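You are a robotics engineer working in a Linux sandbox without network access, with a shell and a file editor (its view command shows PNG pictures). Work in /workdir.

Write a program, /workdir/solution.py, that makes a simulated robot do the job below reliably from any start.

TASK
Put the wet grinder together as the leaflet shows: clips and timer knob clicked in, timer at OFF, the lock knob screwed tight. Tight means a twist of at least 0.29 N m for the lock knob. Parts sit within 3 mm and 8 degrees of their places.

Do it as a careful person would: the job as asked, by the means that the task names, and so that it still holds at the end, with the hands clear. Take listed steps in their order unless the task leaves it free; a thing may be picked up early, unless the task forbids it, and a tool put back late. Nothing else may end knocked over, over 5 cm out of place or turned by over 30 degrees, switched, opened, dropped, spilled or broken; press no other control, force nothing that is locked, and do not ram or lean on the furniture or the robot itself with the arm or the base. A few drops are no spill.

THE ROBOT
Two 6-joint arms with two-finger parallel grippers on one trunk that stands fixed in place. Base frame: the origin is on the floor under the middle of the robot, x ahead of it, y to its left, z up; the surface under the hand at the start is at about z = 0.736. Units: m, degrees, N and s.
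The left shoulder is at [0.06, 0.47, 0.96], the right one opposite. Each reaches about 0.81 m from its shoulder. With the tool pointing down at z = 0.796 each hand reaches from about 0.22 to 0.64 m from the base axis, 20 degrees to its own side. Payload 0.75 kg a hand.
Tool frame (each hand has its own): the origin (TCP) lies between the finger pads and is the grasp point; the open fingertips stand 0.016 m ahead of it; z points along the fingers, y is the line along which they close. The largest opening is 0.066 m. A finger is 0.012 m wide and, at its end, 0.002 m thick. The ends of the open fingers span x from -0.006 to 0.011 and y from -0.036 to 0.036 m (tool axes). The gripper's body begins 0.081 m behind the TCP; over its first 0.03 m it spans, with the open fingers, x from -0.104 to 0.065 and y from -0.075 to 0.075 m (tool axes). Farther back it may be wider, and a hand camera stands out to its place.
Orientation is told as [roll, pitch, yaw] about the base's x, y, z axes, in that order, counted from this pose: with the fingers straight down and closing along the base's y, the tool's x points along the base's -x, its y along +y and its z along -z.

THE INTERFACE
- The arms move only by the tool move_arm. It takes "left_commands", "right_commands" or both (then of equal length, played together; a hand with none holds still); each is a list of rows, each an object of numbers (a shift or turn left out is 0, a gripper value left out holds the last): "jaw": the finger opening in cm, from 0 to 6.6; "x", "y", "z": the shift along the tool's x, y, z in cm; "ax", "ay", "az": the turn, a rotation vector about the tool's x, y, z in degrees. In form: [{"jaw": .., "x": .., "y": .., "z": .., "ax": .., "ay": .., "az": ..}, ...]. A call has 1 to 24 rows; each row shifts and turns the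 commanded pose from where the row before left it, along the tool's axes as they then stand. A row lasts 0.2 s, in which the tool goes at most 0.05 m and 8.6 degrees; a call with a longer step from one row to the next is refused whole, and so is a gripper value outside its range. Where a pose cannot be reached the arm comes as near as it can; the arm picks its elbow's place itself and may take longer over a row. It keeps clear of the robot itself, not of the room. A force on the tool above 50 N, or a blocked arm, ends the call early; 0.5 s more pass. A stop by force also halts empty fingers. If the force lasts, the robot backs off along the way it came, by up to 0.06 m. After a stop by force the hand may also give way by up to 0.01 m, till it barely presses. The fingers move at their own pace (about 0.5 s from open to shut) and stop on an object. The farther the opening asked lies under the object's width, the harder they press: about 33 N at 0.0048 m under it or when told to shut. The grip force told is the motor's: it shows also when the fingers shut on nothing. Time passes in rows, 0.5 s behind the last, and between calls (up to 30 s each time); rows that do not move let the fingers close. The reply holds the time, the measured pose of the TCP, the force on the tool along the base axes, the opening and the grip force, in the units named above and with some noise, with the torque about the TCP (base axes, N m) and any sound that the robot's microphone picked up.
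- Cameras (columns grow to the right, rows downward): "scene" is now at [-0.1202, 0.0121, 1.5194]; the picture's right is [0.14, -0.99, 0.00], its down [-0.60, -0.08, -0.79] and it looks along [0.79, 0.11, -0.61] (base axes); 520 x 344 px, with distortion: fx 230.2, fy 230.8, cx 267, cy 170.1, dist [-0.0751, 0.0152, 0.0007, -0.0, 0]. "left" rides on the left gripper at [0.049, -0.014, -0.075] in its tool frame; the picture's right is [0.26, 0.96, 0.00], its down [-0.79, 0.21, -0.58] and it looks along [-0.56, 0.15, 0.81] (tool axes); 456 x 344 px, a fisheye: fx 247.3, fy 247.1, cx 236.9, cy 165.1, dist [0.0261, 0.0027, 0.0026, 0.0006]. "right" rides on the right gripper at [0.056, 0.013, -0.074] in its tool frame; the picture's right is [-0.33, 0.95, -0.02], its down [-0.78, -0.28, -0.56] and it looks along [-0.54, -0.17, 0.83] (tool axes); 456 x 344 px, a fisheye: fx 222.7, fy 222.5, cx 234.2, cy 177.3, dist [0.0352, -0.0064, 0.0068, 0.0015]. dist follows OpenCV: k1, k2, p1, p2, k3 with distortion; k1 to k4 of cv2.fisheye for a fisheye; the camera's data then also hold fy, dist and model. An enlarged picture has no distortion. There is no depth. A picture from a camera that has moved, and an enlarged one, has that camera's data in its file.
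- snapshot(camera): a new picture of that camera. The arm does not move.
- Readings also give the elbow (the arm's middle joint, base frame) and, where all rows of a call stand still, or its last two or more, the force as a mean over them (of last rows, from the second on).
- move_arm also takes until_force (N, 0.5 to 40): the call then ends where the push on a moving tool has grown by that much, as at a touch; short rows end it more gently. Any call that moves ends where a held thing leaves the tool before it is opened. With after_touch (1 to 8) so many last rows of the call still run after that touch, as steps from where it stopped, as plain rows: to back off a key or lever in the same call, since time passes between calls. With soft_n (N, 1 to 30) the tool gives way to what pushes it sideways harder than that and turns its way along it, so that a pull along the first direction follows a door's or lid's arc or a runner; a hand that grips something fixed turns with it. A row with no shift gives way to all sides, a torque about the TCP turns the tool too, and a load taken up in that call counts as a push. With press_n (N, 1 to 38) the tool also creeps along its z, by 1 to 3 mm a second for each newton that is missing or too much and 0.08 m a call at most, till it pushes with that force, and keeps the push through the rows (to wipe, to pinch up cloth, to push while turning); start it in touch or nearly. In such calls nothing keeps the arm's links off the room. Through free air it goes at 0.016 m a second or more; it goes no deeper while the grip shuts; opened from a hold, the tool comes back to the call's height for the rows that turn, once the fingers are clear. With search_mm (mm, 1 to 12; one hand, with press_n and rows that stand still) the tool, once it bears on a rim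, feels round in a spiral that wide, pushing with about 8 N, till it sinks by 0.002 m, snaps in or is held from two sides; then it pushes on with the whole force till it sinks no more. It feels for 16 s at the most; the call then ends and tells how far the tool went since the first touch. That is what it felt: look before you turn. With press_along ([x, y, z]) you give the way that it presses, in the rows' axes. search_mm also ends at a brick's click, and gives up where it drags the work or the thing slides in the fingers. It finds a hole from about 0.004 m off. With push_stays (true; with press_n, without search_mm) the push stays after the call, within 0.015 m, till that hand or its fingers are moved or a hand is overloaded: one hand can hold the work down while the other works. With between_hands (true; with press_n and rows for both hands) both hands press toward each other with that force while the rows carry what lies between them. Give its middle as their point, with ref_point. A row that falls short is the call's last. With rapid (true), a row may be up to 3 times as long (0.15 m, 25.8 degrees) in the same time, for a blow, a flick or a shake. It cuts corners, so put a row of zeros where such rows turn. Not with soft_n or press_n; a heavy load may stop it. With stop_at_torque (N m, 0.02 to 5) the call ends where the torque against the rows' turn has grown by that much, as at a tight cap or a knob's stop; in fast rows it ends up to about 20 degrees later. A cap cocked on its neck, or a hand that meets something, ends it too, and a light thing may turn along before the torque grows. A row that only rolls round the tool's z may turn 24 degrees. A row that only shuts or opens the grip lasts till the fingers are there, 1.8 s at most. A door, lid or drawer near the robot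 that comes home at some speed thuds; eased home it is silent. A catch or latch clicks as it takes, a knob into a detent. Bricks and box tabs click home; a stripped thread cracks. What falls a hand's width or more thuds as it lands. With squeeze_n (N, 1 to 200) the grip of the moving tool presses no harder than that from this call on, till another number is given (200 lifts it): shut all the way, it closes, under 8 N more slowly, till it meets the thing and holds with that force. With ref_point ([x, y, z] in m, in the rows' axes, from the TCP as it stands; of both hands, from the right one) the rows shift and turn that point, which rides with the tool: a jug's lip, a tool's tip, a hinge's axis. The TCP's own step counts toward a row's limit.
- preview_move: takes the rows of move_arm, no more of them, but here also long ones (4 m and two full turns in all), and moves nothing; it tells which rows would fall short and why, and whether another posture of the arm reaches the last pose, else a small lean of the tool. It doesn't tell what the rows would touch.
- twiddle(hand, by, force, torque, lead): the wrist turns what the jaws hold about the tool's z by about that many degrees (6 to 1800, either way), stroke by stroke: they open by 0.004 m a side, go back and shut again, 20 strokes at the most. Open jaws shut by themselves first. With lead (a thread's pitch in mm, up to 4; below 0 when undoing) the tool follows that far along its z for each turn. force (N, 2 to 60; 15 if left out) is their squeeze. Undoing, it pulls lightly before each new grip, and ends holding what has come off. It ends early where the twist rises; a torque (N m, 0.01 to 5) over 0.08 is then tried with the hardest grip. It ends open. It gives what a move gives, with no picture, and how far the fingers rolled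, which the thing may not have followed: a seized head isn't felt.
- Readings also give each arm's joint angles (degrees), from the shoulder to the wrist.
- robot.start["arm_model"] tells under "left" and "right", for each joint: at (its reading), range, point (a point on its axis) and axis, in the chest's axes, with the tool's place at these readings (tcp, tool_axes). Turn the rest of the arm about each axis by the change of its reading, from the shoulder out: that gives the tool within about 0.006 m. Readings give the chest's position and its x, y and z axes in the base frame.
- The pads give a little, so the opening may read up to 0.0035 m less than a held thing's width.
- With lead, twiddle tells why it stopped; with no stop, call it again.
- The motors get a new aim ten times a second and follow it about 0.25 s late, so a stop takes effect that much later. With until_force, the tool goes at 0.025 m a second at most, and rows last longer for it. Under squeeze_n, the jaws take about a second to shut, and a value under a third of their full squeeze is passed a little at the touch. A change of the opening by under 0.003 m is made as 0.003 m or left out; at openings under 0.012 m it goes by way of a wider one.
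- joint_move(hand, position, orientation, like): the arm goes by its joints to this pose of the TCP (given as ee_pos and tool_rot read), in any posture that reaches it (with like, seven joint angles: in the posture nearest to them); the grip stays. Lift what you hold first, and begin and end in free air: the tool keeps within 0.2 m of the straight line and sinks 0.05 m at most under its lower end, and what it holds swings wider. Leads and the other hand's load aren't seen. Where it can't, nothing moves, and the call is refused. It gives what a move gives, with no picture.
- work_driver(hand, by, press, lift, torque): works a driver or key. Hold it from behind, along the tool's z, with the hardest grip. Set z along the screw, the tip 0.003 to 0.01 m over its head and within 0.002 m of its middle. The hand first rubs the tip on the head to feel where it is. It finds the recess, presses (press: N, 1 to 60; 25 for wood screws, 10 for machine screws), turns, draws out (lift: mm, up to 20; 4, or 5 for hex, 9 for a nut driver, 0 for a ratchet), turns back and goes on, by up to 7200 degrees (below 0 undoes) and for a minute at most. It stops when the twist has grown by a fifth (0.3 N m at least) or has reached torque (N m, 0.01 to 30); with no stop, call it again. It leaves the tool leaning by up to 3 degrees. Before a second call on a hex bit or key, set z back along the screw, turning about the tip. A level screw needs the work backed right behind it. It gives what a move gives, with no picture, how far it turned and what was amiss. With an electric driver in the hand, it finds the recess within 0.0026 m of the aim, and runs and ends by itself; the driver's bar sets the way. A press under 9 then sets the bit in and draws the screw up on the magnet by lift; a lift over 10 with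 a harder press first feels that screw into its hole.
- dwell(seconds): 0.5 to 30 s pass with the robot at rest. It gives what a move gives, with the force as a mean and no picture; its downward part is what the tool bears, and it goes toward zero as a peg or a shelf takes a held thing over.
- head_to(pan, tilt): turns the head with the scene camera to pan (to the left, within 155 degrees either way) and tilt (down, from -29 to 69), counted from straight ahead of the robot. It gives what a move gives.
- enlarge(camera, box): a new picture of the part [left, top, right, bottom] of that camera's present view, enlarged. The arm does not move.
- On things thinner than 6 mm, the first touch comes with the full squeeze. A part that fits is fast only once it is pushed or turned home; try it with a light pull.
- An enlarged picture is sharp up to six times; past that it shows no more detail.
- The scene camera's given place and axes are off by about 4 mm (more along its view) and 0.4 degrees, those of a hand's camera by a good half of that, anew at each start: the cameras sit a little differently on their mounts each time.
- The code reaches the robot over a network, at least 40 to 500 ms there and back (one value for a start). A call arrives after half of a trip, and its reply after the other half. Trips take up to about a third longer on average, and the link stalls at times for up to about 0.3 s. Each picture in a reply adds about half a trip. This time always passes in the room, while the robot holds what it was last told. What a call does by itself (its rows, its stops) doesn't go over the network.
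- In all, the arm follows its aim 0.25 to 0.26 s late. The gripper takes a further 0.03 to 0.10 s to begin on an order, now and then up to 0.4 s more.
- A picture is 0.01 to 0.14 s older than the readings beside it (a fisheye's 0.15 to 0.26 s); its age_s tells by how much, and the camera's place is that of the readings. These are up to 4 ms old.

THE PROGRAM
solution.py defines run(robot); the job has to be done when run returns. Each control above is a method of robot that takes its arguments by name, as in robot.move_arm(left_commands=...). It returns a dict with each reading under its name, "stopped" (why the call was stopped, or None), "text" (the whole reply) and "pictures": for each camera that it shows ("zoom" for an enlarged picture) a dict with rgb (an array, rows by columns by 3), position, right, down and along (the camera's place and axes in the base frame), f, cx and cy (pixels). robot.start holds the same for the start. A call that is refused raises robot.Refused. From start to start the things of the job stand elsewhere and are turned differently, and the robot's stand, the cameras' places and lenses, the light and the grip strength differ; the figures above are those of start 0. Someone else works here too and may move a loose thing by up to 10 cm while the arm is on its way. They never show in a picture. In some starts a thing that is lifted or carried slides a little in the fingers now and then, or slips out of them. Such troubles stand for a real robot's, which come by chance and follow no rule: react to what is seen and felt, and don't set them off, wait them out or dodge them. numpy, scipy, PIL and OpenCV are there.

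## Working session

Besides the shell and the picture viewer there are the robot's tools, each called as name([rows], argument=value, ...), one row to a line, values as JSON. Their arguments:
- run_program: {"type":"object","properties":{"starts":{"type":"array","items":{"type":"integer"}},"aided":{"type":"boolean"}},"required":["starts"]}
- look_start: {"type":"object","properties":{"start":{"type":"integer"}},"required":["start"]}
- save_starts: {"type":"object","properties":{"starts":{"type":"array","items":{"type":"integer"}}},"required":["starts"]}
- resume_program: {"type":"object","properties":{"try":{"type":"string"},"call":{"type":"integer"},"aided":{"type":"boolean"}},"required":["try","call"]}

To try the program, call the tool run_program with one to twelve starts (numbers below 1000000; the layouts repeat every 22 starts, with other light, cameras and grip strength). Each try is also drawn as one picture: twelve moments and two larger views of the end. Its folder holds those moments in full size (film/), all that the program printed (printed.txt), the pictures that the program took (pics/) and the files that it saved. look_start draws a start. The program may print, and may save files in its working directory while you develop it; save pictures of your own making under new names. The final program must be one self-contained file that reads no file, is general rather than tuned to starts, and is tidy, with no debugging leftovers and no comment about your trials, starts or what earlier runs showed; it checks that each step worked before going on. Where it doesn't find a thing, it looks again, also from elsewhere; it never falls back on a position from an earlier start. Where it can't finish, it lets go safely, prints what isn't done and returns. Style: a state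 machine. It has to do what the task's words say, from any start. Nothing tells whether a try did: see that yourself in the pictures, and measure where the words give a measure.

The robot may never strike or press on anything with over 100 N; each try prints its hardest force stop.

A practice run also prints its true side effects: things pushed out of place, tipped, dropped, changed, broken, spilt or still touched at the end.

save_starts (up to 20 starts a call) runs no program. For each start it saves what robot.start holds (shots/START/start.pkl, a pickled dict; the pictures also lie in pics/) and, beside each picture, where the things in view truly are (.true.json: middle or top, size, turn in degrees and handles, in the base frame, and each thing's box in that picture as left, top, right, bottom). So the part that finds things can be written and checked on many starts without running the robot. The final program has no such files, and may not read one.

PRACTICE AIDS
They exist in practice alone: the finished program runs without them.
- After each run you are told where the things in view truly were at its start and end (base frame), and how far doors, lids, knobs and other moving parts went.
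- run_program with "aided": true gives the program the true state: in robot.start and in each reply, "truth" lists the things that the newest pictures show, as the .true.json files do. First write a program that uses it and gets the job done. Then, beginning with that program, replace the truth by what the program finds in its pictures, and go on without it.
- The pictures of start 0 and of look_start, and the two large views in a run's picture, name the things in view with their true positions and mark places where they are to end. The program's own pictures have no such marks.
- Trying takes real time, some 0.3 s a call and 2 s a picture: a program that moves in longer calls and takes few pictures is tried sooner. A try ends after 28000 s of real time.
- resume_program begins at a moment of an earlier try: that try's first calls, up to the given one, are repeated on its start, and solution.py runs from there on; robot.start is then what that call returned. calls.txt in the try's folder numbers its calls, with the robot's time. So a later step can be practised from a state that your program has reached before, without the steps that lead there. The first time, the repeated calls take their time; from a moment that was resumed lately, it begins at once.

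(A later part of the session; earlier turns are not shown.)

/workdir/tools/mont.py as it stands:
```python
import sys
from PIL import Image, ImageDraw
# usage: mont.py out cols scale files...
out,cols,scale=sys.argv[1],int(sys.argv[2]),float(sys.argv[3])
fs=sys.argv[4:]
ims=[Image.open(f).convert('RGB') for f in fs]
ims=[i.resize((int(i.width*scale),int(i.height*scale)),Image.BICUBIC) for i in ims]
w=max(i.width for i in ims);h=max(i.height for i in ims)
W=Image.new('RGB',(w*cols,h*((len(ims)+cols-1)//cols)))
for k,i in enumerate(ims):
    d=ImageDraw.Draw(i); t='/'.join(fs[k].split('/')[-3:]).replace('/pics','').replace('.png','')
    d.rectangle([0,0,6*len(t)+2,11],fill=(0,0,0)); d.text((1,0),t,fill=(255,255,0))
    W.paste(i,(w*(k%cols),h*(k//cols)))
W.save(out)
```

View /workdir/runs/093_start271/film.png

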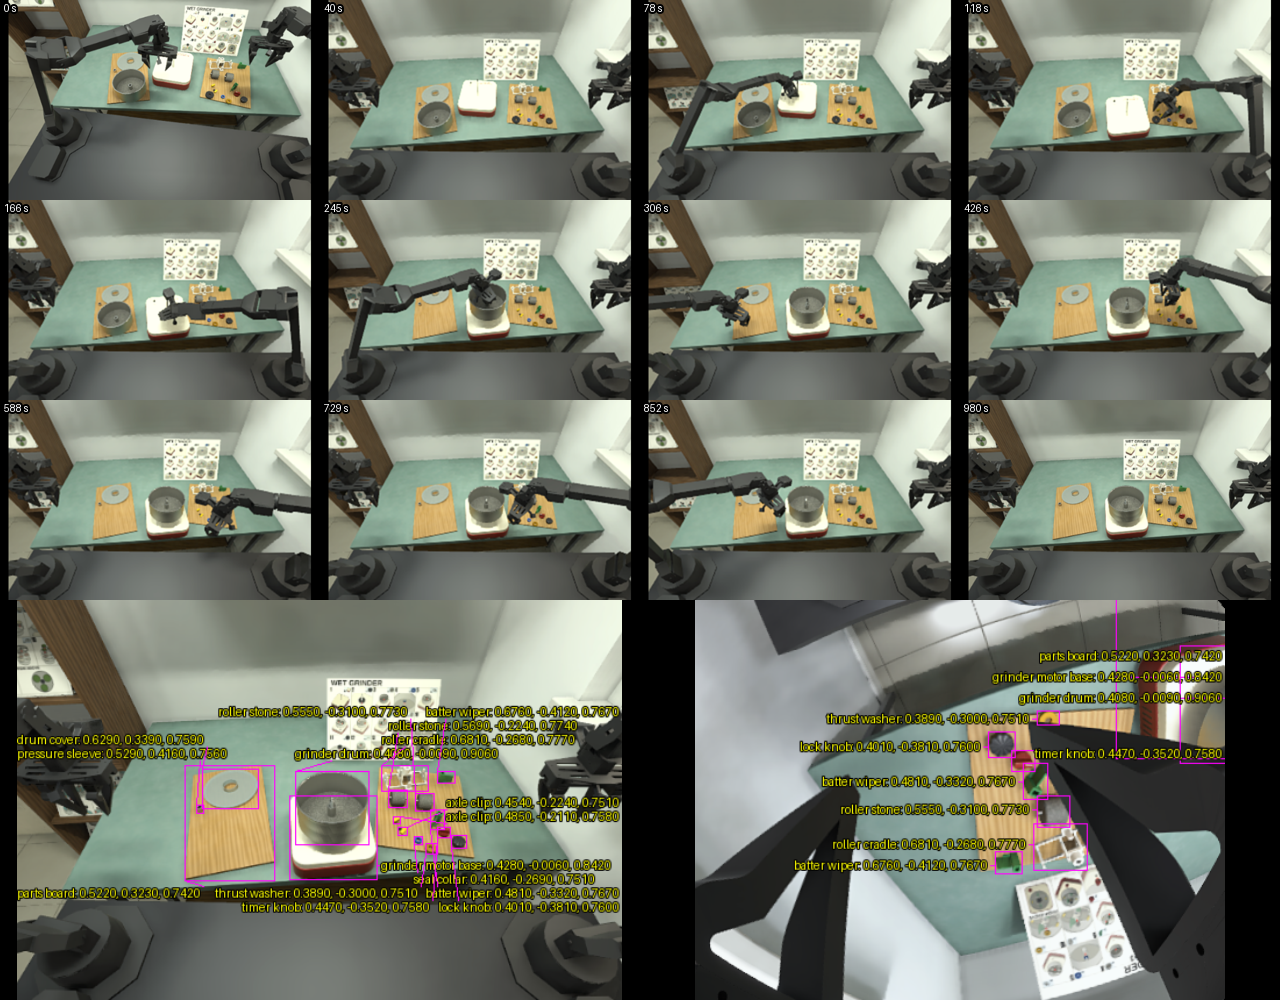

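```bash
cd /workdir && cmp solution.py runs/093_start272/solution.py && echo same-as-run && grep -cE "open\(|pickle|truth|imwrite|/workdir|/tmp|note\(" solution.py; cd runs/093_start271/pics && python ../../../tools/mont.py /tmp/m.png 3 0.9 117_right.png 122_left.png 127_zoom.png 163_left.png 168_zoom.png 170_zoom.png
```

```text
same-as-run
0
```

View /tmp/m.png

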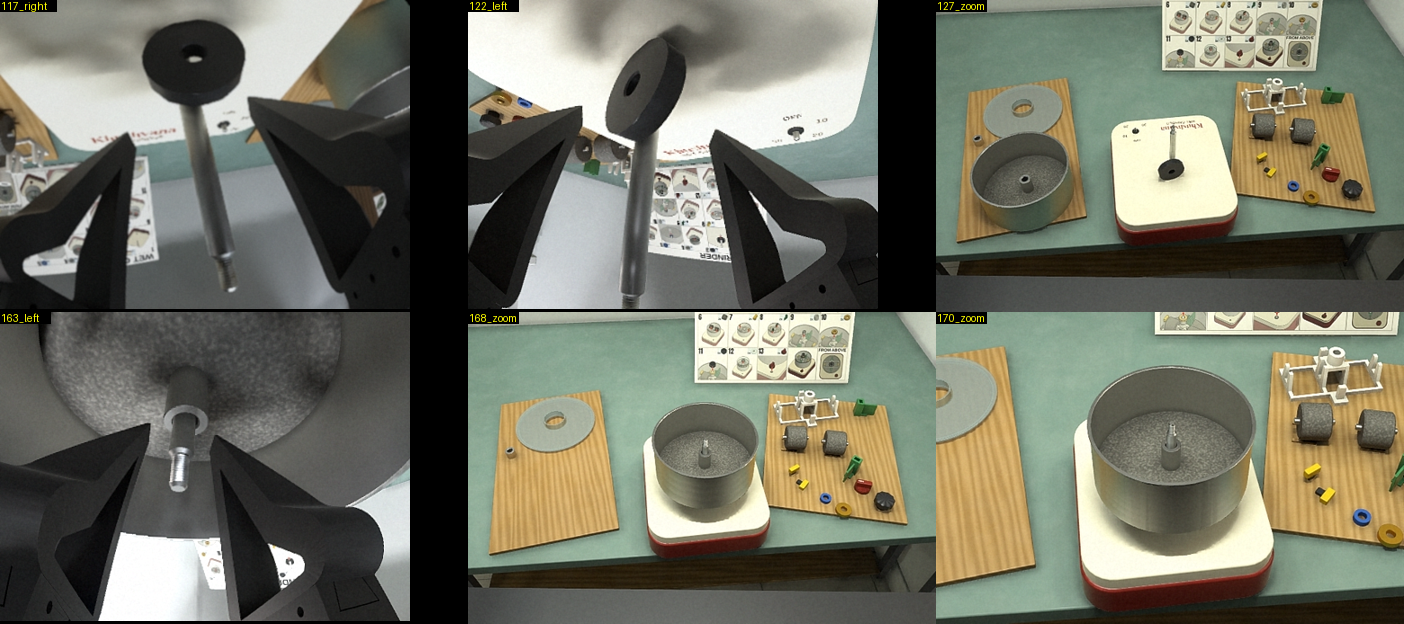

